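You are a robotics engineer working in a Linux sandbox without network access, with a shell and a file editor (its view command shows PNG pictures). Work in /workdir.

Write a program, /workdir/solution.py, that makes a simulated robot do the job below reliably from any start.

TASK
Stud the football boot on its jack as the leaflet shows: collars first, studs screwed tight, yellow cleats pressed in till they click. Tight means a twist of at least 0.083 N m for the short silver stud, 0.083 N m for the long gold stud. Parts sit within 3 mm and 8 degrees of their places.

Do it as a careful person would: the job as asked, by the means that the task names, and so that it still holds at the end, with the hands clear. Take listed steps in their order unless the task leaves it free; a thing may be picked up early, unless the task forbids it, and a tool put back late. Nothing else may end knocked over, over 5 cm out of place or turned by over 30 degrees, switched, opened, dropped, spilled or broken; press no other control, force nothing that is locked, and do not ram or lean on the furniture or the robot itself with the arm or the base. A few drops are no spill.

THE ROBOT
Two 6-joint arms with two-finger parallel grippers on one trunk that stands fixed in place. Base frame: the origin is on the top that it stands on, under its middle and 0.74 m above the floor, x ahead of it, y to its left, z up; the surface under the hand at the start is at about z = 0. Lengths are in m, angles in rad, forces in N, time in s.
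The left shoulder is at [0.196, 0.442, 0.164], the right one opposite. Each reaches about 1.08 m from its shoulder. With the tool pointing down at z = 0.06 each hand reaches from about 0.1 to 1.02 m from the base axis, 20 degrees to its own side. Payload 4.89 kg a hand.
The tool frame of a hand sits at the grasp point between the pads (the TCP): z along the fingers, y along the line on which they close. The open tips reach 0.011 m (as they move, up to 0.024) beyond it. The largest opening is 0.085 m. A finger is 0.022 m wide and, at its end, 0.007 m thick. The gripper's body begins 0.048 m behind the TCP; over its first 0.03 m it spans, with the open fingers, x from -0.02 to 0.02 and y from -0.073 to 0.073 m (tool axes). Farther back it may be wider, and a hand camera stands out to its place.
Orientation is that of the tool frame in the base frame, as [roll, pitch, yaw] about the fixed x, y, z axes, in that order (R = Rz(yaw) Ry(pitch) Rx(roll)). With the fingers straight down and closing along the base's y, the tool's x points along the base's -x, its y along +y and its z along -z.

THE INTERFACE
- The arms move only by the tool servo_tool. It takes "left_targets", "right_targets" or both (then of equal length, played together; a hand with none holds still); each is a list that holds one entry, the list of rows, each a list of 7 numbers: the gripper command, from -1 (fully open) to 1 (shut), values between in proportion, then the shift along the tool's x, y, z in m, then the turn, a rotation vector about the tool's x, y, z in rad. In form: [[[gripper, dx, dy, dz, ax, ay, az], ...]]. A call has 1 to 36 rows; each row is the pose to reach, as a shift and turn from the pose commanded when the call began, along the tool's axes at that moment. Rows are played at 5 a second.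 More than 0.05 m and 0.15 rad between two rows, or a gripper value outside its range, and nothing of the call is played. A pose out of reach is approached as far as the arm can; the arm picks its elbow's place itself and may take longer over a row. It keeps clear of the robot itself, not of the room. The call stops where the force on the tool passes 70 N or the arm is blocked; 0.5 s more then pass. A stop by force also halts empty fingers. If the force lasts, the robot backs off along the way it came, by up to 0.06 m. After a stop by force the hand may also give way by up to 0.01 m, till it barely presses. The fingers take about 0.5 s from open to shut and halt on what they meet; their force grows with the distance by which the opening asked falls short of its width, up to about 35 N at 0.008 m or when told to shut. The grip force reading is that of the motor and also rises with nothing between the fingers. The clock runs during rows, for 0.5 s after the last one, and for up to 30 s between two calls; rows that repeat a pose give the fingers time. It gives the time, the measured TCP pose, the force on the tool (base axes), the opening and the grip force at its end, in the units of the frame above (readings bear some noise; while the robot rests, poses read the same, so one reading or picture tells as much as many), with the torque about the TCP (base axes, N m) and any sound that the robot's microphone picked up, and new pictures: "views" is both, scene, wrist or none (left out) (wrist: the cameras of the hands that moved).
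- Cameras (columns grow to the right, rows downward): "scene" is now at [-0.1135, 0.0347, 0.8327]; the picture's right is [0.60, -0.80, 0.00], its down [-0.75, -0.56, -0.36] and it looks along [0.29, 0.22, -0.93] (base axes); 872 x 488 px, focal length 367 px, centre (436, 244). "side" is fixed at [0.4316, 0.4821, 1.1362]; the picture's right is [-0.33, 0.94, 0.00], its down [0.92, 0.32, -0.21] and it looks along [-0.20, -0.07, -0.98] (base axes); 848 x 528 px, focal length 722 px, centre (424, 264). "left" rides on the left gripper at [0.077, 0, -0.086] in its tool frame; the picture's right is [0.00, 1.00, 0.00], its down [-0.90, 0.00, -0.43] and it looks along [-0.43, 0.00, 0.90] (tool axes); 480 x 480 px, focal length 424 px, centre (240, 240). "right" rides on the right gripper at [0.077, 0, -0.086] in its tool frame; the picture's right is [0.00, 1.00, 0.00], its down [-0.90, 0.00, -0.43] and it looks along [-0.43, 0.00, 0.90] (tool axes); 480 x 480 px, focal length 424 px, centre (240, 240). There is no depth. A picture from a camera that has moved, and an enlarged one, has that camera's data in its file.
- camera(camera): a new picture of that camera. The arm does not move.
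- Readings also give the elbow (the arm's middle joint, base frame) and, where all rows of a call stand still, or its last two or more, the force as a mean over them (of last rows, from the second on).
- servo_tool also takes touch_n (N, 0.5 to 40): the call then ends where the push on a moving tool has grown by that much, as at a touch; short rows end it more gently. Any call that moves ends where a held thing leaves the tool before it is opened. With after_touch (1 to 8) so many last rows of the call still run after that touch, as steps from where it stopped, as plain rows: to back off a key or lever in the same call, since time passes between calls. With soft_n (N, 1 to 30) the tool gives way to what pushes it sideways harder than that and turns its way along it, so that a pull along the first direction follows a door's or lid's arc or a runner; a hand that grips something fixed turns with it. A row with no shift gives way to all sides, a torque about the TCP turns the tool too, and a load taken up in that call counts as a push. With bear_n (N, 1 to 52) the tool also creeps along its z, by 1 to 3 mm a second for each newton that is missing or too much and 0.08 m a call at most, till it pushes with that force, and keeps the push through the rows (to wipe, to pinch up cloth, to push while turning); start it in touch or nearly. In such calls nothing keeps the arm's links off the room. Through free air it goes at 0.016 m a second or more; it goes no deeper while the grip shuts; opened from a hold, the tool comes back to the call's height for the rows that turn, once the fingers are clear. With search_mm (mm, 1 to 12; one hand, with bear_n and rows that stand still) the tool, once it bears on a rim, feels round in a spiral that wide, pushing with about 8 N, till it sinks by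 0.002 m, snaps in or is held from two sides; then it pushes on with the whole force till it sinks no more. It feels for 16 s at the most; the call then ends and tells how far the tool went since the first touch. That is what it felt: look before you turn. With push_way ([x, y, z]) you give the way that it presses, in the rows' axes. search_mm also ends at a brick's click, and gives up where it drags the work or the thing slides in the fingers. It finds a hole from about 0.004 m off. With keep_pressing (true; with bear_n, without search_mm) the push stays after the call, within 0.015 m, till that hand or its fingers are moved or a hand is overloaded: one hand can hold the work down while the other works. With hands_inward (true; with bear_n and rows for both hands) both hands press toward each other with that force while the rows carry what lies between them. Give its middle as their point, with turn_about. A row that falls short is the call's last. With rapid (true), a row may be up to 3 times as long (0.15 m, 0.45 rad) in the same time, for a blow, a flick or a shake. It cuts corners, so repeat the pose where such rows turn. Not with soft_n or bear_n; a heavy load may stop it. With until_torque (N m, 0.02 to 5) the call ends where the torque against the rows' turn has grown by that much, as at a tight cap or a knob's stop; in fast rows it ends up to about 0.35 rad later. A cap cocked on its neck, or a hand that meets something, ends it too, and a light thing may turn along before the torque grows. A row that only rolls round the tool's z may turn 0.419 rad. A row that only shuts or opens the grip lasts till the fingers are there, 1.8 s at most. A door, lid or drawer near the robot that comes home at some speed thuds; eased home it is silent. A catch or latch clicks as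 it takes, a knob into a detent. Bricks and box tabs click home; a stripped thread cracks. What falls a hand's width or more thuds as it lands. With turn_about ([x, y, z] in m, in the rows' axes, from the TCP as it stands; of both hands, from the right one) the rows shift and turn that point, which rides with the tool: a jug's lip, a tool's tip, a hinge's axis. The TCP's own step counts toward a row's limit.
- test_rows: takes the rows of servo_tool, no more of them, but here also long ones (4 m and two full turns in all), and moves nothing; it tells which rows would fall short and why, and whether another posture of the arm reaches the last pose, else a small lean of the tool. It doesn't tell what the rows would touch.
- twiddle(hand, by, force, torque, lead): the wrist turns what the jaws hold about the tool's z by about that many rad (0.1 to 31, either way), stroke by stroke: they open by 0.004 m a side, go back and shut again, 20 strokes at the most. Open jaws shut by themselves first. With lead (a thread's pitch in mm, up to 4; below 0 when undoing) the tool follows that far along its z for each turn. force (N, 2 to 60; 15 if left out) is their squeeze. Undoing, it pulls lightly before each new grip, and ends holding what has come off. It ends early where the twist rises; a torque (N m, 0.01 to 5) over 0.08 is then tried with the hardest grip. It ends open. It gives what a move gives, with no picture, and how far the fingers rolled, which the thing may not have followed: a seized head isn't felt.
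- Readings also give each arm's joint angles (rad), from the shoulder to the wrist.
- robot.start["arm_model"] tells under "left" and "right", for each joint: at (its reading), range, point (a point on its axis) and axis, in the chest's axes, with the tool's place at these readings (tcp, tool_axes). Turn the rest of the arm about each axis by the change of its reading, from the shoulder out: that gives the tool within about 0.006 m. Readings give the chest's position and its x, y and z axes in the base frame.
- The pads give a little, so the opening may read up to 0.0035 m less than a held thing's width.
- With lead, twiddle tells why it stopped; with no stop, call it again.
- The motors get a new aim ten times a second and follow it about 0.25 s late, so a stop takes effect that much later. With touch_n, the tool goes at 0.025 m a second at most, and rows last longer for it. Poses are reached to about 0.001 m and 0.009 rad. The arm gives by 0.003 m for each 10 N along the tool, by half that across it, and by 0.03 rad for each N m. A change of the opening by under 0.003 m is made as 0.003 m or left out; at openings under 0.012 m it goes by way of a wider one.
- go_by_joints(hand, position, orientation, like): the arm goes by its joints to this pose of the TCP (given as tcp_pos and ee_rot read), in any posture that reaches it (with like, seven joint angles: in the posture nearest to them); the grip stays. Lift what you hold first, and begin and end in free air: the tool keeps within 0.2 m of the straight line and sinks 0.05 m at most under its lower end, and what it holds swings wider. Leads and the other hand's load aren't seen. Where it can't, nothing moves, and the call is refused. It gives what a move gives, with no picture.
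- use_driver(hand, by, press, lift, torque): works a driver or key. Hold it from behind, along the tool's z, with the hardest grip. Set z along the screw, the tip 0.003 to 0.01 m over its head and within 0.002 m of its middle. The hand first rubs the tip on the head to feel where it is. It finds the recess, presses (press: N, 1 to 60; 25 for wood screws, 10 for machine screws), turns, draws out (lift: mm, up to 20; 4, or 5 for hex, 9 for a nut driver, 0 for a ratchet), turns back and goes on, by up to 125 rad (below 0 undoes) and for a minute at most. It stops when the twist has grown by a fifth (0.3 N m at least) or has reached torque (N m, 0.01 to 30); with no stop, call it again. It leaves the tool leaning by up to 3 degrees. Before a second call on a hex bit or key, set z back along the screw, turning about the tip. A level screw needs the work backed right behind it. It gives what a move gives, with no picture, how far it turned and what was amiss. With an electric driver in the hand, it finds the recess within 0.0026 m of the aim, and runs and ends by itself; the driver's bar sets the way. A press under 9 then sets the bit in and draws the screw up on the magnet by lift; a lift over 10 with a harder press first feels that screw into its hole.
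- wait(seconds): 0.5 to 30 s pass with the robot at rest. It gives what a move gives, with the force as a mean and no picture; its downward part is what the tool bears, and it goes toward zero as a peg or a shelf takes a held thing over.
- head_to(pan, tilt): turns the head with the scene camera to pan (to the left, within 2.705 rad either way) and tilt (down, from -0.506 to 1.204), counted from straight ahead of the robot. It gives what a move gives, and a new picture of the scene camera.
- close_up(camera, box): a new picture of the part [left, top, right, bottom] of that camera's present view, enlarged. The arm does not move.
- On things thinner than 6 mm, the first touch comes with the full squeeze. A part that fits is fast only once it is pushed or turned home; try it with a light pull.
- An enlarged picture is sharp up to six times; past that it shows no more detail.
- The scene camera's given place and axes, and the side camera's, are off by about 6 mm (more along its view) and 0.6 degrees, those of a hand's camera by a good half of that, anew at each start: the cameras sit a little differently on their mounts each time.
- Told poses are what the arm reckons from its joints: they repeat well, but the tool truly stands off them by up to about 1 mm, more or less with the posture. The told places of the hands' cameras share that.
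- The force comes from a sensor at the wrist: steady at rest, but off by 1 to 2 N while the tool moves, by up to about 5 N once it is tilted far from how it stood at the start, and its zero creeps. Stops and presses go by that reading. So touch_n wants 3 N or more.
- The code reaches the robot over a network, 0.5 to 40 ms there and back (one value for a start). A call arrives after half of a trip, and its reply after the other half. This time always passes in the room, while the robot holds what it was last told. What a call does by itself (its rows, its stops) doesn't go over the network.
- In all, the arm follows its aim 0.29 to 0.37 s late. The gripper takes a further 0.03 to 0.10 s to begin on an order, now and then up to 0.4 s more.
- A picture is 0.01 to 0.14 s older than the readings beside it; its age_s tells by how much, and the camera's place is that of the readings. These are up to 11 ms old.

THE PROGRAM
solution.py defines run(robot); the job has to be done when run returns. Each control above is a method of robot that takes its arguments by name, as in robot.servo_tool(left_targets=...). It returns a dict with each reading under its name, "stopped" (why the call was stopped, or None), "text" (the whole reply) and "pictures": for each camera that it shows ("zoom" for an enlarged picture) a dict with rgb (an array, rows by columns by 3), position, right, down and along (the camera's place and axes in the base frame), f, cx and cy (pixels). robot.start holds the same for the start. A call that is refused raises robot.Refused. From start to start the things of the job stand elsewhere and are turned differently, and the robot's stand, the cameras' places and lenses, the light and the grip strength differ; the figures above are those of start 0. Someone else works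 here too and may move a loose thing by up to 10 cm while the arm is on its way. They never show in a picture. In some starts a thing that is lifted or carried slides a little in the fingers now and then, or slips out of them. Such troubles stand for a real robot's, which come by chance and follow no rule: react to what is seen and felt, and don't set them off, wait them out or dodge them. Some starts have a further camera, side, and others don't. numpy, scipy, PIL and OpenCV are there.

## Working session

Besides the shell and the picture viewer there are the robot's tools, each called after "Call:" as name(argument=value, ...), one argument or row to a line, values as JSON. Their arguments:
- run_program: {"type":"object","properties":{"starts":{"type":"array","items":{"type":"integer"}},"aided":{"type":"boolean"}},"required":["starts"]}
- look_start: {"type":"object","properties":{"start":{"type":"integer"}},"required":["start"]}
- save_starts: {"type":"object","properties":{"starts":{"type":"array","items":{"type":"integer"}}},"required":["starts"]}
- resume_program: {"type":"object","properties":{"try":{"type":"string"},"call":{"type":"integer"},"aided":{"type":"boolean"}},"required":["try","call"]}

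Start 0 reads:
time: 0.0
left_tcp_pos: [0.1368, 0.7839, 0.3464]
left_ee_rot: [-3.142, 0.0, 3.141]
left_ft_force: [0.0, 0.0, 0.0]
left_ft_torque: [0.0, 0.0, 0.0]
left_gripper_width: 0.085
left_gripper_force: 0.1
left_joint angles: [-1.731, -0.346, 0.0, 1.854, 1.506, 1.571, -1.733]
left_elbow: [0.0899, 0.2792, 0.5638]
right_tcp_pos: [0.561, 0.0081, 0.3386]
right_ee_rot: [3.14, 0.002, 3.142]
right_ft_force: [0.0, 0.0, 0.0]
right_ft_torque: [0.0, 0.0, 0.0]
right_gripper_width: 0.085
right_gripper_force: 0.1
right_joint angles: [0.503, 0.37, 0.0, 1.15, 1.52, 1.571, 0.503]
right_elbow: [0.1911, -0.34, 0.56]
chest position: [0.0, 0.0002, 0.1642]
chest axes: [[1.0, -0.0002, 0.0], [0.0002, 1.0, 0.0], [0.0, 0.0, 1.0]]
head pan, tilt: [0.641, 1.201]
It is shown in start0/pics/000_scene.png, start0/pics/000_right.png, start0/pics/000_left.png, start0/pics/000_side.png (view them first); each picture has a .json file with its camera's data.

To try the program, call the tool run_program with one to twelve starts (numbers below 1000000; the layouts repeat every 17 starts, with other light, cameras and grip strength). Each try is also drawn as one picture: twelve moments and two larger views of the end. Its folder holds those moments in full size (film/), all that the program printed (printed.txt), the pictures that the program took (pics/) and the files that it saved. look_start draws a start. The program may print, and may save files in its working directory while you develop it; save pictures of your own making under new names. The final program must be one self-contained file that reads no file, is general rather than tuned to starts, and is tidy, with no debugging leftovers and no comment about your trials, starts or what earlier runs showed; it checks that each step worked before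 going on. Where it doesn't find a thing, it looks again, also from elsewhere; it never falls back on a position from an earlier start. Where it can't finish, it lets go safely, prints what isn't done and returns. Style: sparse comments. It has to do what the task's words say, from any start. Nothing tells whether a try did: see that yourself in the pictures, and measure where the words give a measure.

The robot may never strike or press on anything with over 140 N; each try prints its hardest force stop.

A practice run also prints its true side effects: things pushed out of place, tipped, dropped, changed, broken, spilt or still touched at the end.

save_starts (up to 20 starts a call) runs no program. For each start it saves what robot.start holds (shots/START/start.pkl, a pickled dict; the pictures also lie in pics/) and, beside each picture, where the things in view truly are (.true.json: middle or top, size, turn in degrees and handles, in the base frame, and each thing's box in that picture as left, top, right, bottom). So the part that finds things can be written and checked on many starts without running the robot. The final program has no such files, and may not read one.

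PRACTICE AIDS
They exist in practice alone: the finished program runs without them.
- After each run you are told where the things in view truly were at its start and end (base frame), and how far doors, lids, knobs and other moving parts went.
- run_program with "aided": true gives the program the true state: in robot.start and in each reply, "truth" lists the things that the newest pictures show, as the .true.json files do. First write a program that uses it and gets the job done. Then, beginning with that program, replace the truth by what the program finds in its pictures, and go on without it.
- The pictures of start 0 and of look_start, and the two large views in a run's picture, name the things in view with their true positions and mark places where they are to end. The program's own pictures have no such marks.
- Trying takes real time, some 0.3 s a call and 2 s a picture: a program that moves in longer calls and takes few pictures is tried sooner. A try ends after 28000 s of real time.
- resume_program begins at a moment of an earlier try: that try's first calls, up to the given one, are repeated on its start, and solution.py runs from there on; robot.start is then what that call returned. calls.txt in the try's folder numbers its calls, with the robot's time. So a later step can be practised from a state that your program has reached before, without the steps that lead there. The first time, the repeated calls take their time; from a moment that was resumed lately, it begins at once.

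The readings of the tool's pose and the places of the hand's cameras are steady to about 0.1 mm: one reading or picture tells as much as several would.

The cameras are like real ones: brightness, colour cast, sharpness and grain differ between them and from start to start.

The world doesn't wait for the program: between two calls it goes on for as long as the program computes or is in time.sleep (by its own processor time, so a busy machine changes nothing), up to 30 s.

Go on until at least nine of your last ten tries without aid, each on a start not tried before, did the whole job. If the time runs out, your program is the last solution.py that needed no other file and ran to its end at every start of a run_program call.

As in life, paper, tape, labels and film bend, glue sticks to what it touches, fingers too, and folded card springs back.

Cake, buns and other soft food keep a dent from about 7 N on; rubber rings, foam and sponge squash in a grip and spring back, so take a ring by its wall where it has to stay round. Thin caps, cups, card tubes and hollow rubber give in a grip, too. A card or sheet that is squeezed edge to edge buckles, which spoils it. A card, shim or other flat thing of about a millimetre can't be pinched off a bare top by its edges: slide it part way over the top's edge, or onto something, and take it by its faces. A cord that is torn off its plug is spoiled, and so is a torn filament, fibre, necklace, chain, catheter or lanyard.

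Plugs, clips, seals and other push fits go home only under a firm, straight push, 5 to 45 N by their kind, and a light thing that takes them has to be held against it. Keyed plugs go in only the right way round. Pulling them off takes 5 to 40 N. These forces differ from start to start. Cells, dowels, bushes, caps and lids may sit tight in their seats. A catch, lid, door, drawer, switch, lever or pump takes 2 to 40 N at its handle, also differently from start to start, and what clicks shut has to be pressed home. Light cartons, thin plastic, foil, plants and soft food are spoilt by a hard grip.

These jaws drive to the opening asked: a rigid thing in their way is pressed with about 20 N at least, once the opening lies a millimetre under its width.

```bash
cd /workdir; ls -laR . | head -50; for f in start0/pics/*.json; do echo $f; cat $f; echo; done; nproc; free -g; python3 -V
```

```text
.:
total 16
drwxr-xr-x  4 agent agent 4096 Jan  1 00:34 .
drwxr-xr-x 22 root  root  4096 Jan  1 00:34 ..
drwxr-xr-x  2 agent agent 4096 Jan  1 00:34 pics
drwxr-xr-x  3 agent agent 4096 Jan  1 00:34 start0

./pics:
total 8
drwxr-xr-x 2 agent agent 4096 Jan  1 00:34 .
drwxr-xr-x 4 agent agent 4096 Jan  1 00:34 ..

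./start0:
total 12
drwxr-xr-x 3 agent agent 4096 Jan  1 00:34 .
drwxr-xr-x 4 agent agent 4096 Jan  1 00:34 ..
drwxr-xr-x 2 agent agent 4096 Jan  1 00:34 pics

./start0/pics:
total 1988
drwxr-xr-x 2 agent agent   4096 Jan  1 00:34 .
drwxr-xr-x 3 agent agent   4096 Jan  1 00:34 ..
-rw-r--r-- 1 agent agent    195 Jan  1  1970 000_left.json
-rw-r--r-- 1 agent agent 256946 Jan  1  1970 000_left.png
-rw-r--r-- 1 agent agent    195 Jan  1  1970 000_right.json
-rw-r--r-- 1 agent agent 319924 Jan  1  1970 000_right.png
-rw-r--r-- 1 agent agent    198 Jan  1  1970 000_scene.json
-rw-r--r-- 1 agent agent 736026 Jan  1  1970 000_scene.png
-rw-r--r-- 1 agent agent    197 Jan  1  1970 000_side.json
-rw-r--r-- 1 agent agent 690514 Jan  1  1970 000_side.png
start0/pics/000_left.json
{"position": [0.0603, 0.7842, 0.4328], "right": [-0.0013, 1.0, 0.0008], "down": [0.9027, 0.0008, 0.4303], "along": [0.4303, 0.0013, -0.9027], "f": 423.8, "cx": 240.0, "cy": 240.0, "age_s": 0.035}
start0/pics/000_right.json
{"position": [0.4831, 0.0076, 0.4245], "right": [-0.0021, 1.0, 0.0019], "down": [0.9026, 0.0011, 0.4305], "along": [0.4305, 0.0026, -0.9026], "f": 423.8, "cx": 240.0, "cy": 240.0, "age_s": 0.035}
start0/pics/000_scene.json
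{"position": [-0.1135, 0.0347, 0.8327], "right": [0.5977, -0.8017, 0.0], "down": [-0.7472, -0.5571, -0.3624], "along": [0.2905, 0.2166, -0.932], "f": 367.3, "cx": 436.0, "cy": 244.0, "age_s": 0.046}
start0/pics/000_side.json
{"position": [0.4316, 0.4821, 1.1362], "right": [-0.3296, 0.9441, 0.0], "down": [0.9231, 0.3222, -0.2097], "along": [-0.198, -0.0691, -0.9778], "f": 722.3, "cx": 424.0, "cy": 264.0, "age_s": 0.066}
2
               total        used        free      shared  buff/cache   available
Mem:               3           0           3           0           0           3
Swap:              0           0           0
Python 3.13.15
```

View /workdir/start0/pics/000_scene.png

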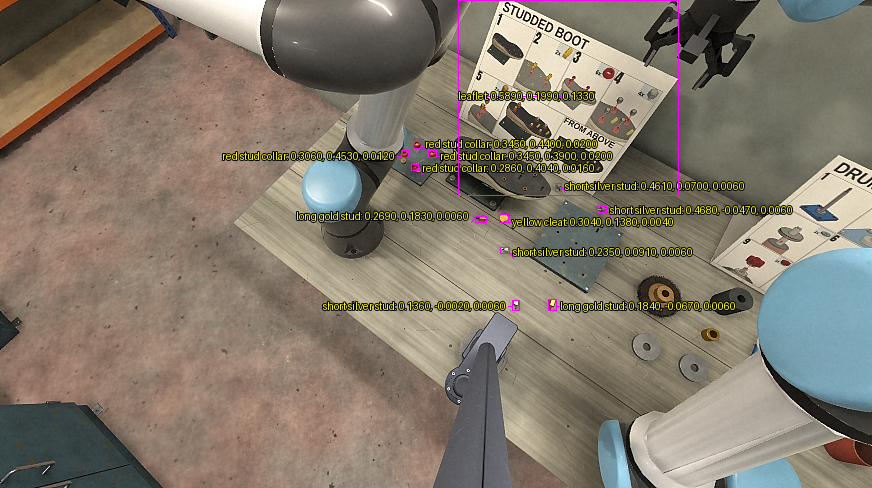

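View /workdir/start0/pics/000_right.png

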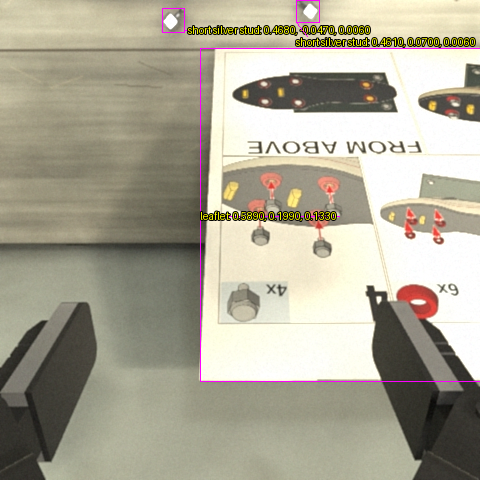

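View /workdir/start0/pics/000_left.png

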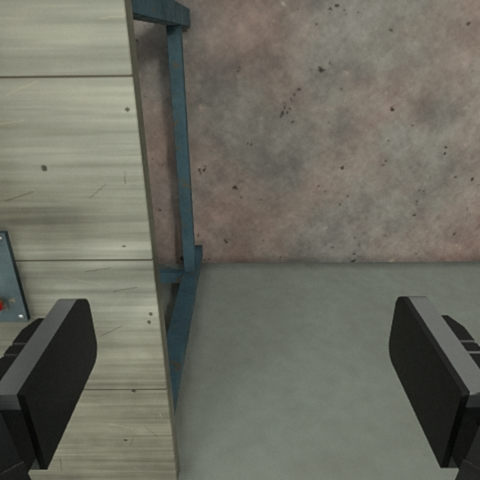

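View /workdir/start0/pics/000_side.png

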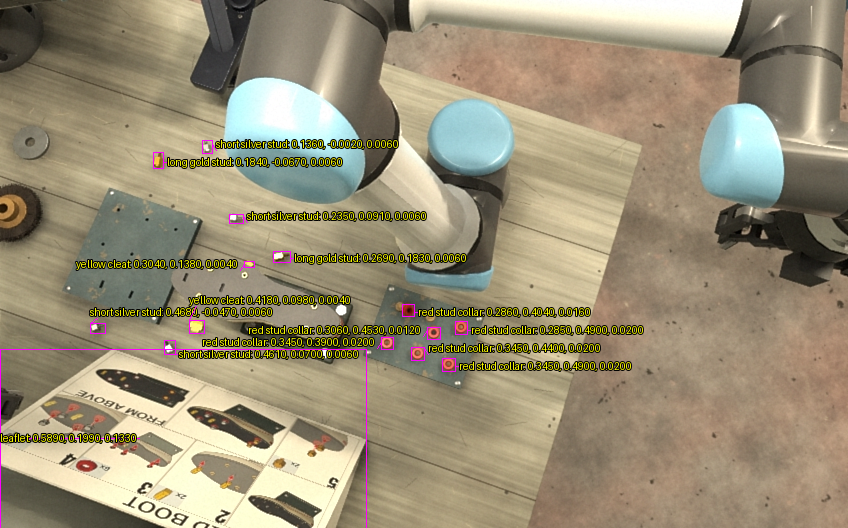

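Call:
save_starts(
  starts=[0,1,2,3,4,5,6,7,8,9,10,11,12,13,14,15,16],
)

```text
shots/0: start.pkl, pics/000_scene.true.json, pics/000_right.true.json, pics/000_left.true.json, pics/000_side.true.json
shots/1: start.pkl, pics/000_scene.true.json, pics/000_right.true.json, pics/000_left.true.json, pics/000_side.true.json
shots/2: start.pkl, pics/000_scene.true.json, pics/000_right.true.json, pics/000_left.true.json, pics/000_side.true.json
shots/3: start.pkl, pics/000_scene.true.json, pics/000_right.true.json, pics/000_left.true.json, pics/000_side.true.json
shots/4: start.pkl, pics/000_scene.true.json, pics/000_right.true.json, pics/000_left.true.json, pics/000_side.true.json
shots/5: start.pkl, pics/000_scene.true.json, pics/000_right.true.json, pics/000_left.true.json, pics/000_side.true.json
shots/6: start.pkl, pics/000_scene.true.json, pics/000_right.true.json, pics/000_left.true.json, pics/000_side.true.json
shots/7: start.pkl, pics/000_scene.true.json, pics/000_right.true.json, pics/000_left.true.json, pics/000_side.true.json
shots/8: start.pkl, pics/000_scene.true.json, pics/000_right.true.json, pics/000_left.true.json, pics/000_side.true.json
shots/9: start.pkl, pics/000_scene.true.json, pics/000_right.true.json, pics/000_left.true.json, pics/000_side.true.json
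shots/10: start.pkl, pics/000_scene.true.json, pics/000_right.true.json, pics/000_left.true.json, pics/000_side.true.json
shots/11: start.pkl, pics/000_scene.true.json, pics/000_right.true.json, pics/000_left.true.json, pics/000_side.true.json
shots/12: start.pkl, pics/000_scene.true.json, pics/000_right.true.json, pics/000_left.true.json, pics/000_side.true.json
shots/13: start.pkl, pics/000_scene.true.json, pics/000_right.true.json, pics/000_left.true.json, pics/000_side.true.json
shots/14: start.pkl, pics/000_scene.true.json, pics/000_right.true.json, pics/000_left.true.json, pics/000_side.true.json
shots/15: start.pkl, pics/000_scene.true.json, pics/000_right.true.json, pics/000_left.true.json, pics/000_side.true.json
shots/16: start.pkl, pics/000_scene.true.json, pics/000_right.true.json, pics/000_left.true.json, pics/000_side.true.json
```

```bash
cd /workdir; ls shots/*/pics | head -40; for f in shots/0/pics/*.true.json; do echo $f; cat $f; echo; done; python3 -c "
import pickle
s=pickle.load(open('shots/0/start.pkl','rb'))
for k,v in s.items():
    if k=='pictures':
        for c,p in v.items(): print(c,{a:(b.shape if a=='rgb' else b) for a,b in p.items()})
    else: print(k,':',v)
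"; pip list 2>/dev/null
```

```text
shots/0/pics:
000_left.json
000_left.png
000_left.true.json
000_right.json
000_right.png
000_right.true.json
000_scene.json
000_scene.png
000_scene.true.json
000_side.json
000_side.png
000_side.true.json

shots/1/pics:
000_left.json
000_left.png
000_left.true.json
000_right.json
000_right.png
000_right.true.json
000_scene.json
000_scene.png
000_scene.true.json
000_side.json
000_side.png
000_side.true.json

shots/10/pics:
000_left.json
000_left.png
000_left.true.json
000_right.json
000_right.png
000_right.true.json
000_scene.json
000_scene.png
000_scene.true.json
000_side.json
000_side.png
shots/0/pics/000_left.true.json
{"time_s": 0.0, "things": [{"name": "red stud collar", "centre": [0.286, 0.404, 0.016], "size": [0.02, 0.019, 0.007], "yaw": -81.0, "tilt": 30, "foot_top_z": [0.007, 0.025]}, {"name": "red stud collar", "centre": [0.306, 0.453, 0.012], "size": [0.02, 0.019, 0.007], "yaw": -93.0, "tilt": 0, "foot_top_z": [0.008, 0.015]}, {"name": "red stud collar", "centre": [0.285, 0.49, 0.02], "size": [0.02, 0.019, 0.007], "yaw": -90.0, "tilt": 0, "foot_top_z": [0.016, 0.023]}, {"name": "red stud collar", "centre": [0.345, 0.39, 0.02], "size": [0.02, 0.019, 0.007], "yaw": -90.0, "tilt": 0, "foot_top_z": [0.016, 0.023]}, {"name": "red stud collar", "centre": [0.345, 0.44, 0.02], "size": [0.02, 0.019, 0.007], "yaw": -90.0, "tilt": 0, "foot_top_z": [0.016, 0.023]}, {"name": "red stud collar", "centre": [0.345, 0.49, 0.02], "size": [0.02, 0.019, 0.007], "yaw": -90.0, "tilt": 0, "foot_top_z": [0.016, 0.023]}, {"name": "short silver stud", "centre": [0.235, 0.091, 0.006], "size": [0.013, 0.015, 0.022], "yaw": 105.0, "tilt": 90, "foot_top_z": [0.0, 0.013]}, {"name": "short silver stud", "centre": [0.136, -0.002, 0.006], "size": [0.013, 0.015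, 0.022], "yaw": -148.0, "tilt": 90, "foot_top_z": [0.0, 0.013]}, {"name": "short silver stud", "centre": [0.468, -0.047, 0.006], "size": [0.013, 0.015, 0.022], "yaw": 132.0, "tilt": 90, "foot_top_z": [0.0, 0.013]}, {"name": "short silver stud", "centre": [0.461, 0.07, 0.006], "size": [0.013, 0.015, 0.022], "yaw": -128.0, "tilt": 90, "foot_top_z": [0.0, 0.013]}, {"name": "long gold stud", "centre": [0.184, -0.067, 0.006], "size": [0.013, 0.015, 0.027], "yaw": 13.0, "tilt": 90, "foot_top_z": [0.0, 0.013]}, {"name": "long gold stud", "centre": [0.269, 0.183, 0.006], "size": [0.013, 0.015, 0.027], "yaw": -58.0, "tilt": 90, "foot_top_z": [0.0, 0.013]}, {"name": "yellow cleat", "centre": [0.304, 0.138, 0.004], "size": [0.008, 0.02, 0.018], "yaw": -119.0, "tilt": 91, "foot_top_z": [0.0, 0.009]}, {"name": "yellow cleat", "centre": [0.418, 0.098, 0.004], "size": [0.008, 0.02, 0.018], "yaw": -178.0, "tilt": 91, "foot_top_z": [0.0, 0.009]}, {"name": "leaflet", "centre": [0.589, 0.199, 0.133], "size": [0.42, 0.193, 0.265], "yaw": -90.0, "tilt": 0, "foot_top_z": [0.0, 0.265]}]}
shots/0/pics/000_right.true.json
{"time_s": 0.0, "things": [{"name": "red stud collar", "centre": [0.286, 0.404, 0.016], "size": [0.02, 0.019, 0.007], "yaw": -81.0, "tilt": 30, "foot_top_z": [0.007, 0.025]}, {"name": "red stud collar", "centre": [0.306, 0.453, 0.012], "size": [0.02, 0.019, 0.007], "yaw": -93.0, "tilt": 0, "foot_top_z": [0.008, 0.015]}, {"name": "red stud collar", "centre": [0.285, 0.49, 0.02], "size": [0.02, 0.019, 0.007], "yaw": -90.0, "tilt": 0, "foot_top_z": [0.016, 0.023]}, {"name": "red stud collar", "centre": [0.345, 0.39, 0.02], "size": [0.02, 0.019, 0.007], "yaw": -90.0, "tilt": 0, "foot_top_z": [0.016, 0.023]}, {"name": "red stud collar", "centre": [0.345, 0.44, 0.02], "size": [0.02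, 0.019, 0.007], "yaw": -90.0, "tilt": 0, "foot_top_z": [0.016, 0.023]}, {"name": "red stud collar", "centre": [0.345, 0.49, 0.02], "size": [0.02, 0.019, 0.007], "yaw": -90.0, "tilt": 0, "foot_top_z": [0.016, 0.023]}, {"name": "short silver stud", "centre": [0.235, 0.091, 0.006], "size": [0.013, 0.015, 0.022], "yaw": 105.0, "tilt": 90, "foot_top_z": [0.0, 0.013]}, {"name": "short silver stud", "centre": [0.136, -0.002, 0.006], "size": [0.013, 0.015, 0.022], "yaw": -148.0, "tilt": 90, "foot_top_z": [0.0, 0.013]}, {"name": "short silver stud", "centre": [0.468, -0.047, 0.006], "size": [0.013, 0.015, 0.022], "yaw": 132.0, "tilt": 90, "foot_top_z": [0.0, 0.013], "box": [162, 8, 184, 32]}, {"name": "short silver stud", "centre": [0.461, 0.07, 0.006], "size": [0.013, 0.015, 0.022], "yaw": -128.0, "tilt": 90, "foot_top_z": [0.0, 0.013], "box": [296, 0, 319, 22]}, {"name": "long gold stud", "centre": [0.184, -0.067, 0.006], "size": [0.013, 0.015, 0.027], "yaw": 13.0, "tilt": 90, "foot_top_z": [0.0, 0.013]}, {"name": "long gold stud", "centre": [0.269, 0.183, 0.006], "size": [0.013, 0.015, 0.027], "yaw": -58.0, "tilt": 90, "foot_top_z": [0.0, 0.013]}, {"name": "yellow cleat", "centre": [0.304, 0.138, 0.004], "size": [0.008, 0.02, 0.018], "yaw": -119.0, "tilt": 91, "foot_top_z": [0.0, 0.009]}, {"name": "yellow cleat", "centre": [0.418, 0.098, 0.004], "size": [0.008, 0.02, 0.018], "yaw": -178.0, "tilt": 91, "foot_top_z": [0.0, 0.009]}, {"name": "leaflet", "centre": [0.589, 0.199, 0.133], "size": [0.42, 0.193, 0.265], "yaw": -90.0, "tilt": 0, "foot_top_z": [0.0, 0.265], "box": [200, 48, 480, 381]}]}
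shots/0/pics/000_scene.true.json
{"time_s": 0.0, "things": [{"name": "red stud collar", "centre": [0.286, 0.404, 0.016], "size": [0.02, 0.019, 0.007], "yaw": -81.0, "tilt": 30, "foot_top_z": [0.007, 0.025], "box": [411, 164, 418, 170]}, {"name": "red stud collar", "centre": [0.306, 0.453, 0.012], "size": [0.02, 0.019, 0.007], "yaw": -93.0, "tilt": 0, "foot_top_z": [0.008, 0.015], "box": [401, 150, 408, 157]}, {"name": "red stud collar", "centre": [0.285, 0.49, 0.02], "size": [0.02, 0.019, 0.007], "yaw": -90.0, "tilt": 0, "foot_top_z": [0.016, 0.023]}, {"name": "red stud collar", "centre": [0.345, 0.39, 0.02], "size": [0.02, 0.019, 0.007], "yaw": -90.0, "tilt": 0, "foot_top_z": [0.016, 0.023], "box": [428, 150, 436, 157]}, {"name": "red stud collar", "centre": [0.345, 0.44, 0.02], "size": [0.02, 0.019, 0.007], "yaw": -90.0, "tilt": 0, "foot_top_z": [0.016, 0.023], "box": [413, 141, 421, 148]}, {"name": "red stud collar", "centre": [0.345, 0.49, 0.02], "size": [0.02, 0.019, 0.007], "yaw": -90.0, "tilt": 0, "foot_top_z": [0.016, 0.023]}, {"name": "short silver stud", "centre": [0.235, 0.091, 0.006], "size": [0.013, 0.015, 0.022], "yaw": 105.0, "tilt": 90, "foot_top_z": [0.0, 0.013], "box": [500, 247, 509, 253]}, {"name": "short silver stud", "centre": [0.136, -0.002, 0.006], "size": [0.013, 0.015, 0.022], "yaw": -148.0, "tilt": 90, "foot_top_z": [0.0, 0.013], "box": [512, 300, 519, 310]}, {"name": "short silver stud", "centre": [0.468, -0.047, 0.006], "size": [0.013, 0.015, 0.022], "yaw": 132.0, "tilt": 90, "foot_top_z": [0.0, 0.013], "box": [597, 206, 606, 212]}, {"name": "short silver stud", "centre": [0.461, 0.07, 0.006], "size": [0.013, 0.015, 0.022], "yaw": -128.0, "tilt": 90, "foot_top_z": [0.0, 0.013], "box": [555, 183, 561, 191]}, {"name": "long gold stud", "centre":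 [0.184, -0.067, 0.006], "size": [0.013, 0.015, 0.027], "yaw": 13.0, "tilt": 90, "foot_top_z": [0.0, 0.013], "box": [548, 299, 556, 310]}, {"name": "long gold stud", "centre": [0.269, 0.183, 0.006], "size": [0.013, 0.015, 0.027], "yaw": -58.0, "tilt": 90, "foot_top_z": [0.0, 0.013], "box": [475, 216, 486, 222]}, {"name": "yellow cleat", "centre": [0.304, 0.138, 0.004], "size": [0.008, 0.02, 0.018], "yaw": -119.0, "tilt": 91, "foot_top_z": [0.0, 0.009], "box": [499, 214, 508, 222]}, {"name": "yellow cleat", "centre": [0.418, 0.098, 0.004], "size": [0.008, 0.02, 0.018], "yaw": -178.0, "tilt": 91, "foot_top_z": [0.0, 0.009]}, {"name": "leaflet", "centre": [0.589, 0.199, 0.133], "size": [0.42, 0.193, 0.265], "yaw": -90.0, "tilt": 0, "foot_top_z": [0.0, 0.265], "box": [458, 0, 678, 195]}]}
shots/0/pics/000_side.true.json
{"time_s": 0.0, "things": [{"name": "red stud collar", "centre": [0.286, 0.404, 0.016], "size": [0.02, 0.019, 0.007], "yaw": -81.0, "tilt": 30, "foot_top_z": [0.007, 0.025], "box": [402, 304, 414, 316]}, {"name": "red stud collar", "centre": [0.306, 0.453, 0.012], "size": [0.02, 0.019, 0.007], "yaw": -93.0, "tilt": 0, "foot_top_z": [0.008, 0.015], "box": [427, 327, 440, 339]}, {"name": "red stud collar", "centre": [0.285, 0.49, 0.02], "size": [0.02, 0.019, 0.007], "yaw": -90.0, "tilt": 0, "foot_top_z": [0.016, 0.023], "box": [455, 321, 467, 334]}, {"name": "red stud collar", "centre": [0.345, 0.39, 0.02], "size": [0.02, 0.019, 0.007], "yaw": -90.0, "tilt": 0, "foot_top_z": [0.016, 0.023], "box": [381, 337, 393, 349]}, {"name": "red stud collar", "centre": [0.345, 0.44, 0.02], "size": [0.02, 0.019, 0.007], "yaw": -90.0, "tilt": 0, "foot_top_z": [0.016, 0.023], "box": [411, 347, 424, 360]}, {"name": "red stud collar", "centre": [0.345, 0.49, 0.02], "size": [0.02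, 0.019, 0.007], "yaw": -90.0, "tilt": 0, "foot_top_z": [0.016, 0.023], "box": [442, 358, 455, 371]}, {"name": "short silver stud", "centre": [0.235, 0.091, 0.006], "size": [0.013, 0.015, 0.022], "yaw": 105.0, "tilt": 90, "foot_top_z": [0.0, 0.013], "box": [229, 214, 243, 223]}, {"name": "short silver stud", "centre": [0.136, -0.002, 0.006], "size": [0.013, 0.015, 0.022], "yaw": -148.0, "tilt": 90, "foot_top_z": [0.0, 0.013], "box": [202, 140, 212, 153]}, {"name": "short silver stud", "centre": [0.468, -0.047, 0.006], "size": [0.013, 0.015, 0.022], "yaw": 132.0, "tilt": 90, "foot_top_z": [0.0, 0.013], "box": [90, 323, 105, 333]}, {"name": "short silver stud", "centre": [0.461, 0.07, 0.006], "size": [0.013, 0.015, 0.022], "yaw": -128.0, "tilt": 90, "foot_top_z": [0.0, 0.013], "box": [164, 340, 175, 354]}, {"name": "long gold stud", "centre": [0.184, -0.067, 0.006], "size": [0.013, 0.015, 0.027], "yaw": 13.0, "tilt": 90, "foot_top_z": [0.0, 0.013], "box": [153, 152, 163, 168]}, {"name": "long gold stud", "centre": [0.269, 0.183, 0.006], "size": [0.013, 0.015, 0.027], "yaw": -58.0, "tilt": 90, "foot_top_z": [0.0, 0.013], "box": [273, 251, 290, 262]}, {"name": "yellow cleat", "centre": [0.304, 0.138, 0.004], "size": [0.008, 0.02, 0.018], "yaw": -119.0, "tilt": 91, "foot_top_z": [0.0, 0.009], "box": [244, 261, 254, 267]}, {"name": "yellow cleat", "centre": [0.418, 0.098, 0.004], "size": [0.008, 0.02, 0.018], "yaw": -178.0, "tilt": 91, "foot_top_z": [0.0, 0.009], "box": [189, 320, 204, 333]}, {"name": "leaflet", "centre": [0.589, 0.199, 0.133], "size": [0.42, 0.193, 0.265], "yaw": -90.0, "tilt": 0, "foot_top_z": [0.0, 0.265], "box": [0, 349, 366, 528]}]}
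stopped : None
text : time: 0.0
left_tcp_pos: [0.1368, 0.7839, 0.3464]
left_ee_rot: [-3.142, 0.0, 3.141]
left_ft_force: [0.0, 0.0, 0.0]
left_ft_torque: [0.0, 0.0, 0.0]
left_gripper_width: 0.085
left_gripper_force: 0.1
left_joint angles: [-1.731, -0.346, 0.0, 1.854, 1.506, 1.571, -1.733]
left_elbow: [0.0899, 0.2792, 0.5638]
right_tcp_pos: [0.561, 0.0081, 0.3386]
right_ee_rot: [3.14, 0.002, 3.142]
right_ft_force: [0.0, 0.0, 0.0]
right_ft_torque: [0.0, 0.0, 0.0]
right_gripper_width: 0.085
right_gripper_force: 0.1
right_joint angles: [0.503, 0.37, 0.0, 1.15, 1.52, 1.571, 0.503]
right_elbow: [0.1911, -0.34, 0.56]
chest position: [0.0, 0.0002, 0.1642]
chest axes: [[1.0, -0.0002, 0.0], [0.0002, 1.0, 0.0], [0.0, 0.0, 1.0]]
head pan, tilt: [0.641, 1.201]
time : 0.0
left_tcp_pos : [0.1368, 0.7839, 0.3464]
left_ee_rot : [-3.142, 0.0, 3.141]
left_ft_force : [0.0, 0.0, 0.0]
left_ft_torque : [0.0, 0.0, 0.0]
left_gripper_width : 0.085
left_gripper_force : 0.1
left_joint angles : [-1.731, -0.346, 0.0, 1.854, 1.506, 1.571, -1.733]
left_elbow : [0.0899, 0.2792, 0.5638]
right_tcp_pos : [0.561, 0.0081, 0.3386]
right_ee_rot : [3.14, 0.002, 3.142]
right_ft_force : [0.0, 0.0, 0.0]
right_ft_torque : [0.0, 0.0, 0.0]
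right_gripper_width : 0.085
right_gripper_force : 0.1
right_joint angles : [0.503, 0.37, 0.0, 1.15, 1.52, 1.571, 0.503]
right_elbow : [0.1911, -0.34, 0.56]
chest position : [0.0, 0.0002, 0.1642]
chest axes : [[1.0, -0.0002, 0.0], [0.0002, 1.0, 0.0], [0.0, 0.0, 1.0]]
head pan, tilt : [0.641, 1.201]
scene {'position': array([-0.1135,  0.0347,  0.8327]), 'right': array([ 0.5977, -0.8017,  0.    ]), 'down': array([-0.7472, -0.5571, -0.3624]), 'along': array([ 0.2905,  0.2166, -0.932 ]), 'f': 367.3, 'cx': 436.0, 'cy': 244.0, 'age_s': 0.046, 'rgb': (488, 872, 3)}
right {'position': array([0.4831, 0.0076, 0.4245]), 'right': array([-0.0021,  1.    ,  0.0019]), 'down': array([0.9026, 0.0011, 0.4305]), 'along': array([ 0.4305,  0.0026, -0.9026]), 'f': 423.8, 'cx': 240.0, 'cy': 240.0, 'age_s': 0.035, 'rgb': (480, 480, 3)}
left {'position': array([0.0603, 0.7842, 0.4328]), 'right': array([-1.3e-03,  1.0e+00,  8.0e-04]), 'down': array([9.027e-01, 8.000e-04, 4.303e-01]), 'along': array([ 0.4303,  0.0013, -0.9027]), 'f': 423.8, 'cx': 240.0, 'cy': 240.0, 'age_s': 0.035, 'rgb': (480, 480, 3)}
side {'position': array([0.4316, 0.4821, 1.1362]), 'right': array([-0.3296,  0.9441,  0.    ]), 'down': array([ 0.9231,  0.3222, -0.2097]), 'along': array([-0.198 , -0.0691, -0.9778]), 'f': 722.3, 'cx': 424.0, 'cy': 264.0, 'age_s': 0.066, 'rgb': (528, 848, 3)}
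arm_model : {'left': {'at': [-1.73206, -0.34592, 0.0, 1.85354, 1.50709, 1.57045, -1.73276], 'range': [[-2.96706, 2.96706], [-1.65806, 1.95477], [0.0, 0.0], [0.03491, 2.86234], [-1.15192, 4.76475], [-2.96706, 2.96706], [-3.05433, 3.05433]], 'point': [[0.06, 0.42, 0.0], [0.1962, 0.4422, 0.0], [0.1962, 0.4422, 0.0], [0.0901, 0.2789, 0.3998], [0.0272, 0.665, 0.4246], [0.1526, 0.6854, 0.4247], [0.1366, 0.7841, 0.3246]], 'axis': [[0.0, 0.0, -1.0], [-0.987, -0.1606, 0.0], [0.0, 0.0, 0.0], [-0.987, -0.1606, 0.0], [0.987, 0.1606, 0.0], [-0.1606, 0.987, -0.0004], [-0.0005, 0.0003, 1.0]], 'slides': [False, False, False, False, False, False, False], 'tcp': [0.1366, 0.784, 0.1826], 'tool_axes': [[-1.0, 0.0006, -0.0005], [0.0006, 1.0, -0.0003], [0.0005, -0.0003, -1.0]]}, 'right': {'at': [0.50265, 0.36966, 0.0, 1.14982, 1.52071, 1.57045, 0.50231], 'range': [[-2.96706, 2.96706], [-1.65806, 1.95477], [0.0, 0.0], [0.03491, 2.86234], [-1.15192, 4.76475], [-2.96706, 2.96706], [-3.05433, 3.05433]], 'point': [[0.06, -0.42, 0.0], [-0.0065, -0.2991, 0.0], [-0.0065, -0.2991, 0.0], [0.1912, -0.3399, 0.3963], [0.5342, -0.1513, 0.4165], [0.4731, -0.04, 0.4165], [0.5608, 0.0082, 0.3166]], 'axis': [[0.0, 0.0, 1.0], [-0.4817, 0.8763, 0.0], [0.0, 0.0, 0.0], [-0.4817, 0.8763, 0.0], [0.4817, -0.8763, 0.0], [-0.8763, -0.4817, -0.0013], [0.0009, 0.0009, -1.0]], 'slides': [False, False, False, False, False, False, False], 'tcp': [0.5609, 0.0083, 0.1746], 'tool_axes': [[-1.0, -0.0002, -0.0009], [-0.0002, 1.0, 0.0009], [0.0009, 0.0009, -1.0]]}}
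```

```bash
cd /workdir; pip list 2>/dev/null; python3 -c "
import cv2,numpy,scipy;print(cv2.__version__,numpy.__version__,scipy.__version__)"; which gcc g++ cc; python3 - <<'E'
import json,pickle,glob
for i in range(17):
    s=pickle.load(open(f'shots/{i}/start.pkl','rb'))
    t=json.load(open(f'shots/{i}/pics/000_scene.true.json'))
    print('==',i,s['left_tcp_pos'],s['right_tcp_pos'],s['head pan, tilt'],list(s['pictures']), s['chest position'])
    for th in t['things']:
        print('   ',th['name'],th['centre'],th['yaw'],th['tilt'],th['size'] if th['name']=='leaflet' else '')
E
```

```text
4.12.0 2.3.5 1.16.1
== 0 [0.1368, 0.7839, 0.3464] [0.561, 0.0081, 0.3386] [0.641, 1.201] ['scene', 'right', 'left', 'side'] [0.0, 0.0002, 0.1642]
    red stud collar [0.286, 0.404, 0.016] -81.0 30 
    red stud collar [0.306, 0.453, 0.012] -93.0 0 
    red stud collar [0.285, 0.49, 0.02] -90.0 0 
    red stud collar [0.345, 0.39, 0.02] -90.0 0 
    red stud collar [0.345, 0.44, 0.02] -90.0 0 
    red stud collar [0.345, 0.49, 0.02] -90.0 0 
    short silver stud [0.235, 0.091, 0.006] 105.0 90 
    short silver stud [0.136, -0.002, 0.006] -148.0 90 
    short silver stud [0.468, -0.047, 0.006] 132.0 90 
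    short silver stud [0.461, 0.07, 0.006] -128.0 90 
    long gold stud [0.184, -0.067, 0.006] 13.0 90 
    long gold stud [0.269, 0.183, 0.006] -58.0 90 
    yellow cleat [0.304, 0.138, 0.004] -119.0 91 
    yellow cleat [0.418, 0.098, 0.004] -178.0 91 
    leaflet [0.589, 0.199, 0.133] -90.0 0 [0.42, 0.193, 0.265]
== 1 [0.1702, 0.8106, 0.3842] [0.3841, 0.054, 0.3526] [0.258, 1.103] ['scene', 'right', 'left', 'side'] [0.0001, 0.0, 0.164]
    red stud collar [0.335, 0.44, 0.02] -90.0 0 
    red stud collar [0.344, 0.475, 0.012] -87.0 0 
    red stud collar [0.335, 0.54, 0.02] -90.0 0 
    red stud collar [0.395, 0.44, 0.02] -90.0 0 
    red stud collar [0.395, 0.49, 0.02] -90.0 0 
    red stud collar [0.378, 0.538, 0.012] -100.0 0 
    short silver stud [0.249, 0.316, 0.006] 136.0 90 
    short silver stud [0.197, 0.023, 0.006] 56.0 90 
    short silver stud [0.456, -0.128, 0.006] -2.0 90 
    short silver stud [0.16, -0.037, 0.006] -94.0 90 
    long gold stud [0.272, 0.266, 0.006] 172.0 90 
    long gold stud [0.209, 0.162, 0.006] 48.0 90 
    yellow cleat [0.498, 0.207, 0.004] -109.0 91 
    yellow cleat [0.376, 0.135, 0.004] 146.0 91 
    leaflet [0.635, 0.234, 0.133] -90.0 0 [0.42, 0.193, 0.265]
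    small brush wheel [0.395, -0.205, 0.017] -90.0 0 
== 2 [0.2073, 0.9205, 0.3963] [0.3866, 0.0365, 0.3326] [0.386, 1.152] ['scene', 'right', 'left', 'side'] [-0.0, 0.0001, 0.164]
    red stud collar [0.285, 0.44, 0.02] -90.0 0 
    red stud collar [0.298, 0.496, 0.016] -93.0 30 
    red stud collar [0.304, 0.542, 0.012] -92.0 0 
    red stud collar [0.345, 0.44, 0.02] -90.0 0 
    red stud collar [0.346, 0.489, 0.02] -83.0 0 
    red stud collar [0.342, 0.525, 0.016] -95.0 27 
    short silver stud [0.2, 0.079, 0.006] 95.0 90 
    short silver stud [0.206, 0.228, 0.006] -37.0 90 
    short silver stud [0.088, 0.008, 0.006] 117.0 90 
    short silver stud [0.22, 0.015, 0.006] 134.0 90 
    long gold stud [0.326, 0.132, 0.006] 68.0 90 
    long gold stud [0.399, -0.113, 0.006] -61.0 90 
    yellow cleat [0.464, -0.086, 0.004] -174.0 91 
    yellow cleat [0.415, 0.178, 0.004] 32.0 91 
    leaflet [0.591, 0.242, 0.133] -89.0 0 [0.42, 0.193, 0.265]
    small brush wheel [0.345, -0.205, 0.017] -90.0 0 
== 3 [0.5372, 0.253, 0.3684] [0.5043, -0.2466, 0.4032] [0.07, 1.168] ['scene', 'right', 'left', 'side'] [0.0, 0.0002, 0.164]
    red stud collar [0.285, 0.19, 0.02] -90.0 0 
    red stud collar [0.284, 0.241, 0.02] -86.0 0 
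    red stud collar [0.285, 0.29, 0.02] -90.0 0 
    red stud collar [0.328, 0.186, 0.012] -87.0 0 
    red stud collar [0.326, 0.234, 0.012] -81.0 0 
    red stud collar [0.342, 0.277, 0.016] -83.0 33 
    short silver stud [0.534, -0.278, 0.006] -20.0 90 
    short silver stud [0.188, -0.171, 0.006] -130.0 90 
    short silver stud [0.23, 0.014, 0.006] -121.0 90 
    long gold stud [0.347, -0.381, 0.006] 13.0 90 
    long gold stud [0.273, -0.044, 0.006] -86.0 90 
    yellow cleat [0.25, -0.135, 0.004] -47.0 91 
    yellow cleat [0.436, -0.045, 0.004] -164.0 91 
    leaflet [0.588, 0.019, 0.133] -88.0 0 [0.42, 0.193, 0.265]
== 4 [0.5136, 0.2263, 0.3756] [0.5201, -0.2103, 0.3931] [0.077, 1.063] ['scene', 'right', 'left', 'side'] [0.0, -0.0001, 0.1641]
    red stud collar [0.335, 0.24, 0.02] -90.0 0 
    red stud collar [0.336, 0.29, 0.02] -86.0 0 
    red stud collar [0.351, 0.34, 0.015] -85.0 26 
    red stud collar [0.372, 0.247, 0.012] -107.0 0 
    red stud collar [0.395, 0.29, 0.02] -90.0 0 
    red stud collar [0.395, 0.34, 0.02] -90.0 0 
    short silver stud [0.256, -0.21, 0.006] 65.0 90 
    short silver stud [0.243, 0.053, 0.006] -64.0 90 
    short silver stud [0.308, -0.042, 0.006] -49.0 90 
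    short silver stud [0.551, -0.177, 0.006] -169.0 90 
    long gold stud [0.19, 0.082, 0.006] 112.0 90 
    long gold stud [0.53, -0.226, 0.006] -8.0 90 
    yellow cleat [0.584, -0.267, 0.004] -77.0 91 
    yellow cleat [0.471, -0.033, 0.004] 162.0 91 
    leaflet [0.619, 0.067, 0.133] -91.0 0 [0.42, 0.193, 0.265]
    small brush wheel [0.395, -0.405, 0.017] -90.0 0 
== 5 [0.2078, 0.9226, 0.3381] [0.387, 0.0368, 0.405] [0.518, 1.117] ['scene', 'right', 'left', 'side'] [0.0001, 0.0, 0.1638]
    red stud collar [0.299, 0.492, 0.016] -88.0 32 
    red stud collar [0.306, 0.536, 0.012] -99.0 0 
    red stud collar [0.281, 0.576, 0.016] -84.0 31 
    red stud collar [0.345, 0.49, 0.02] -90.0 0 
    red stud collar [0.345, 0.54, 0.02] -90.0 0 
    red stud collar [0.345, 0.59, 0.02] -90.0 0 
    short silver stud [0.233, 0.265, 0.006] -7.0 90 
    short silver stud [0.464, -0.033, 0.006] -120.0 90 
    short silver stud [0.51, 0.062, 0.006] -178.0 90 
    short silver stud [0.443, 0.187, 0.006] -139.0 90 
    long gold stud [0.113, 0.045, 0.006] -173.0 90 
    long gold stud [0.409, 0.235, 0.006] -12.0 90 
    yellow cleat [0.397, 0.186, 0.004] 17.0 91 
    yellow cleat [0.455, 0.299, 0.004] 95.0 91 
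    small brush wheel [0.345, -0.155, 0.017] -90.0 0 
== 6 [0.1497, 0.7925, 0.3425] [0.3864, 0.0421, 0.3745] [0.202, 1.098] ['scene', 'right', 'left', 'side'] [0.0, -0.0, 0.164]
    red stud collar [0.306, 0.404, 0.012] -92.0 0 
    red stud collar [0.308, 0.452, 0.012] -97.0 0 
    red stud collar [0.306, 0.491, 0.012] -83.0 0 
    red stud collar [0.345, 0.39, 0.02] -90.0 0 
    red stud collar [0.345, 0.44, 0.02] -90.0 0 
    red stud collar [0.345, 0.49, 0.02] -90.0 0 
    short silver stud [0.286, 0.098, 0.006] 74.0 90 
    short silver stud [0.239, 0.127, 0.006] -64.0 90 
    short silver stud [0.135, 0.005, 0.006] -78.0 90 
    short silver stud [0.208, 0.061, 0.006] -43.0 90 
    long gold stud [0.403, 0.092, 0.006] -122.0 90 
    long gold stud [0.588, -0.049, 0.006] -27.0 90 
    yellow cleat [0.45, 0.034, 0.004] 79.0 91 
    yellow cleat [0.366, -0.156, 0.004] -46.0 91 
    leaflet [0.59, 0.219, 0.133] -89.0 0 [0.42, 0.193, 0.265]
== 7 [0.5202, 0.2087, 0.391] [0.4518, -0.1446, 0.4061] [-0.227, 1.086] ['scene', 'right', 'left', 'side'] [-0.0001, -0.0, 0.1641]
    red stud collar [0.285, 0.19, 0.02] -90.0 0 
    red stud collar [0.299, 0.235, 0.016] -125.0 29 
    red stud collar [0.305, 0.289, 0.012] -87.0 0 
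    red stud collar [0.345, 0.19, 0.02] -90.0 0 
    red stud collar [0.345, 0.24, 0.02] -90.0 0 
    red stud collar [0.345, 0.29, 0.02] -90.0 0 
    short silver stud [0.212, -0.116, 0.006] 57.0 90 
    short silver stud [0.423, -0.424, 0.006] -72.0 90 
    short silver stud [0.188, -0.344, 0.006] -48.0 90 
    short silver stud [0.215, 0.014, 0.006] 163.0 90 
    long gold stud [0.125, -0.154, 0.006] -24.0 90 
    long gold stud [0.547, -0.272, 0.006] 92.0 90 
    yellow cleat [0.467, -0.204, 0.004] -136.0 91 
    yellow cleat [0.302, -0.113, 0.004] -85.0 91 
    leaflet [0.564, 0.096, 0.133] -93.0 0 [0.42, 0.193, 0.265]
== 8 [0.605, 0.4451, 0.321] [0.5609, -0.0068, 0.3224] [0.164, 1.063] ['scene', 'right', 'left', 'side'] [-0.0001, -0.0, 0.164]
    red stud collar [0.332, 0.354, 0.016] -95.0 31 
    red stud collar [0.335, 0.39, 0.02] -90.0 0 
    red stud collar [0.348, 0.442, 0.016] -90.0 34 
    red stud collar [0.395, 0.34, 0.02] -90.0 0 
    red stud collar [0.376, 0.383, 0.012] -73.0 0 
    red stud collar [0.395, 0.44, 0.02] -90.0 0 
    short silver stud [0.209, 0.091, 0.006] 10.0 90 
    short silver stud [0.283, -0.237, 0.006] -43.0 90 
    short silver stud [0.275, -0.195, 0.006] 87.0 90 
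    short silver stud [0.355, -0.189, 0.006] -107.0 90 
    long gold stud [0.223, -0.173, 0.006] 8.0 90 
    long gold stud [0.511, -0.194, 0.006] 165.0 90 
    yellow cleat [0.542, -0.016, 0.004] 115.0 91 
    yellow cleat [0.619, -0.067, 0.004] 152.0 91 
    leaflet [0.586, 0.238, 0.133] -97.0 0 [0.42, 0.193, 0.265]
== 9 [0.3148, 0.7535, 0.352] [0.3866, 0.0389, 0.3386] [0.246, 1.084] ['scene', 'right', 'left', 'side'] [-0.0001, -0.0001, 0.1641]
    red stud collar [0.355, 0.395, 0.012] -85.0 0 
    red stud collar [0.335, 0.44, 0.02] -90.0 0 
    red stud collar [0.353, 0.48, 0.012] -86.0 0 
    red stud collar [0.395, 0.39, 0.02] -90.0 0 
    red stud collar [0.399, 0.453, 0.016] -90.0 33 
    red stud collar [0.395, 0.49, 0.02] -90.0 0 
    short silver stud [0.34, 0.17, 0.006] 163.0 90 
    short silver stud [0.205, -0.118, 0.006] 141.0 90 
    short silver stud [0.57, -0.094, 0.006] 176.0 90 
    short silver stud [0.209, -0.005, 0.006] 76.0 90 
    long gold stud [0.507, -0.156, 0.006] 1.0 90 
    long gold stud [0.466, 0.098, 0.006] -119.0 90 
    yellow cleat [0.512, -0.106, 0.004] -35.0 91 
    yellow cleat [0.503, -0.055, 0.004] 25.0 91 
    leaflet [0.621, 0.192, 0.133] -94.0 0 [0.42, 0.193, 0.265]
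    small brush wheel [0.395, -0.255, 0.017] -90.0 0 
== 10 [0.2078, 0.9129, 0.3017] [0.3874, 0.0327, 0.3808] [0.401, 1.0] ['scene', 'right', 'left', 'side'] [0.0001, 0.0001, 0.164]
    red stud collar [0.335, 0.49, 0.02] -90.0 0 
    red stud collar [0.349, 0.541, 0.016] -88.0 32 
    red stud collar [0.352, 0.585, 0.012] -91.0 0 
    red stud collar [0.397, 0.503, 0.016] -85.0 33 
    red stud collar [0.395, 0.538, 0.02] -88.0 0 
    red stud collar [0.393, 0.576, 0.016] -94.0 31 
    short silver stud [0.273, 0.409, 0.006] 66.0 90 
    short silver stud [0.632, 0.055, 0.006] -31.0 90 
    short silver stud [0.469, -0.064, 0.006] -113.0 90 
    short silver stud [0.282, 0.258, 0.006] -120.0 90 
    long gold stud [0.386, -0.072, 0.006] -139.0 90 
    long gold stud [0.597, 0.003, 0.006] -36.0 90 
    yellow cleat [0.578, 0.1, 0.004] 150.0 91 
    yellow cleat [0.455, 0.035, 0.019] -90.0 0 
    small brush wheel [0.395, -0.155, 0.017] -90.0 0 
    steel flange [0.275, -0.18, 0.004] -90.0 0 
== 11 [0.2066, 0.9239, 0.3069] [0.561, 0.0071, 0.3362] [0.787, 1.009] ['scene', 'right', 'left', 'side'] [-0.0, 0.0001, 0.164]
    red stud collar [0.339, 0.505, 0.015] -89.0 28 
    red stud collar [0.335, 0.54, 0.02] -90.0 0 
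    red stud collar [0.335, 0.59, 0.02] -90.0 0 
    red stud collar [0.383, 0.504, 0.012] -81.0 0 
    red stud collar [0.395, 0.54, 0.02] -90.0 0 
    red stud collar [0.38, 0.579, 0.012] -95.0 0 
    short silver stud [0.288, -0.075, 0.006] -146.0 90 
    short silver stud [0.501, 0.265, 0.006] -65.0 90 
    short silver stud [0.161, 0.181, 0.006] -4.0 90 
    short silver stud [0.294, 0.343, 0.006] -19.0 90 
    long gold stud [0.583, 0.019, 0.006] 147.0 90 
    long gold stud [0.207, 0.065, 0.006] 88.0 90 
    yellow cleat [0.595, 0.089, 0.004] 57.0 91 
    yellow cleat [0.505, 0.081, 0.004] -49.0 91 
    small brush wheel [0.395, -0.155, 0.017] -90.0 0 
    rubber drum [0.465, -0.28, 0.03] -90.0 0 
== 12 [0.2028, 0.7815, 0.3339] [0.5573, -0.0662, 0.3386] [0.035, 1.157] ['scene', 'right', 'left', 'side'] [-0.0001, 0.0001, 0.164]
    red stud collar [0.235, 0.34, 0.02] -90.0 0 
    red stud collar [0.234, 0.391, 0.02] -89.0 0 
    red stud collar [0.235, 0.44, 0.02] -90.0 0 
    red stud collar [0.295, 0.34, 0.02] -90.0 0 
    red stud collar [0.276, 0.391, 0.012] -87.0 0 
    red stud collar [0.295, 0.44, 0.02] -90.0 0 
    short silver stud [0.394, 0.182, 0.006] -113.0 90 
    short silver stud [0.043, -0.095, 0.006] -16.0 90 
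    short silver stud [0.443, -0.17, 0.006] 12.0 90 
    short silver stud [0.09, -0.201, 0.006] 67.0 90 
    long gold stud [0.519, -0.093, 0.006] -85.0 90 
    long gold stud [0.377, 0.095, 0.006] -173.0 90 
    yellow cleat [0.451, -0.122, 0.004] 131.0 91 
    yellow cleat [0.374, 0.037, 0.004] 29.0 91 
    leaflet [0.531, 0.152, 0.133] -89.0 0 [0.42, 0.193, 0.265]
== 13 [0.5019, 0.2506, 0.3924] [0.5315, -0.1792, 0.3072] [0.222, 1.119] ['scene', 'right', 'left', 'side'] [0.0001, -0.0001, 0.1639]
    red stud collar [0.337, 0.304, 0.016] -93.0 29 
    red stud collar [0.335, 0.34, 0.02] -90.0 0 
    red stud collar [0.35, 0.392, 0.016] -84.0 29 
    red stud collar [0.378, 0.291, 0.012] -93.0 0 
    red stud collar [0.382, 0.341, 0.016] -98.0 33 
    red stud collar [0.395, 0.39, 0.02] -90.0 0 
    short silver stud [0.274, -0.182, 0.006] 167.0 90 
    short silver stud [0.261, 0.077, 0.006] -151.0 90 
    short silver stud [0.282, 0.123, 0.006] 129.0 90 
    short silver stud [0.395, -0.27, 0.006] -53.0 90 
    long gold stud [0.349, 0.03, 0.006] 26.0 90 
    long gold stud [0.217, -0.231, 0.006] 72.0 90 
    yellow cleat [0.516, 0.009, 0.004] 36.0 91 
    yellow cleat [0.481, 0.065, 0.004] -88.0 91 
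    leaflet [0.639, 0.1, 0.133] -90.0 0 [0.42, 0.193, 0.265]
    small brush wheel [0.395, -0.355, 0.017] -90.0 0 
== 14 [0.1491, 0.7924, 0.3688] [0.4669, 0.0881, 0.366] [0.192, 1.11] ['scene', 'right', 'left', 'side'] [-0.0001, 0.0, 0.1639]
    red stud collar [0.235, 0.34, 0.02] -90.0 0 
    red stud collar [0.249, 0.376, 0.012] -86.0 0 
    red stud collar [0.251, 0.42, 0.012] -89.0 0 
    red stud collar [0.295, 0.34, 0.02] -90.0 0 
    red stud collar [0.295, 0.39, 0.02] -90.0 0 
    red stud collar [0.295, 0.44, 0.02] -90.0 0 
    short silver stud [0.246, 0.04, 0.006] -75.0 90 
    short silver stud [0.086, -0.193, 0.006] -148.0 90 
    short silver stud [0.568, -0.108, 0.006] 180.0 90 
    short silver stud [0.142, 0.034, 0.006] -162.0 90 
    long gold stud [0.203, 0.169, 0.006] -93.0 90 
    long gold stud [0.351, 0.042, 0.006] 159.0 90 
    yellow cleat [0.371, 0.14, 0.004] -165.0 91 
    yellow cleat [0.407, 0.013, 0.004] -179.0 91 
    leaflet [0.543, 0.151, 0.133] -89.0 0 [0.42, 0.193, 0.265]
== 15 [0.4694, 0.3069, 0.4018] [0.5524, -0.0969, 0.3225] [0.269, 1.089] ['scene', 'right', 'left', 'side'] [-0.0, 0.0001, 0.1639]
    red stud collar [0.352, 0.293, 0.012] -84.0 0 
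    red stud collar [0.335, 0.34, 0.02] -90.0 0 
    red stud collar [0.348, 0.39, 0.016] -89.0 33 
    red stud collar [0.395, 0.29, 0.02] -90.0 0 
    red stud collar [0.379, 0.352, 0.012] -96.0 0 
    red stud collar [0.395, 0.39, 0.02] -90.0 0 
    short silver stud [0.263, -0.178, 0.006] 78.0 90 
    short silver stud [0.239, 0.079, 0.006] 27.0 90 
    short silver stud [0.568, -0.262, 0.006] 133.0 90 
    short silver stud [0.612, -0.046, 0.006] 16.0 90 
    long gold stud [0.269, -0.051, 0.006] -85.0 90 
    long gold stud [0.407, -0.251, 0.006] -91.0 90 
    yellow cleat [0.634, -0.088, 0.004] -47.0 91 
    yellow cleat [0.524, -0.058, 0.004] 148.0 91 
    leaflet [0.597, 0.225, 0.133] -88.0 0 [0.42, 0.193, 0.265]
    small brush wheel [0.395, -0.355, 0.017] -90.0 0 
== 16 [0.3433, 0.5076, 0.3467] [0.3884, 0.0066, 0.3772] [0.168, 1.096] ['scene', 'right', 'left', 'side'] [0.0001, 0.0, 0.164]
    red stud collar [0.335, 0.44, 0.02] -90.0 0 
    red stud collar [0.335, 0.49, 0.02] -90.0 0 
    red stud collar [0.351, 0.527, 0.012] -88.0 0 
    red stud collar [0.395, 0.441, 0.02] -86.0 0 
    red stud collar [0.376, 0.487, 0.012] -116.0 0 
    red stud collar [0.395, 0.54, 0.02] -90.0 0 
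    short silver stud [0.429, -0.095, 0.006] 116.0 90 
    short silver stud [0.228, -0.001, 0.006] 82.0 90 
    short silver stud [0.303, -0.113, 0.006] 37.0 90 
    short silver stud [0.319, 0.213, 0.006] 54.0 90 
    long gold stud [0.183, -0.053, 0.006] -178.0 90 
    long gold stud [0.22, 0.052, 0.006] -54.0 90 
    yellow cleat [0.442, 0.126, 0.004] 60.0 91 
    yellow cleat [0.49, 0.2, 0.004] -166.0 91 
    small brush wheel [0.395, -0.205, 0.017] -90.0 0 which: no gcc in (/usr/local/sbin:/usr/local/bin:/usr/sbin:/usr/bin:/sbin:/bin)
which: no g++ in (/usr/local/sbin:/usr/local/bin:/usr/sbin:/usr/bin:/sbin:/bin)
which: no cc in (/usr/local/sbin:/usr/local/bin:/usr/sbin:/usr/bin:/sbin:/bin)
```

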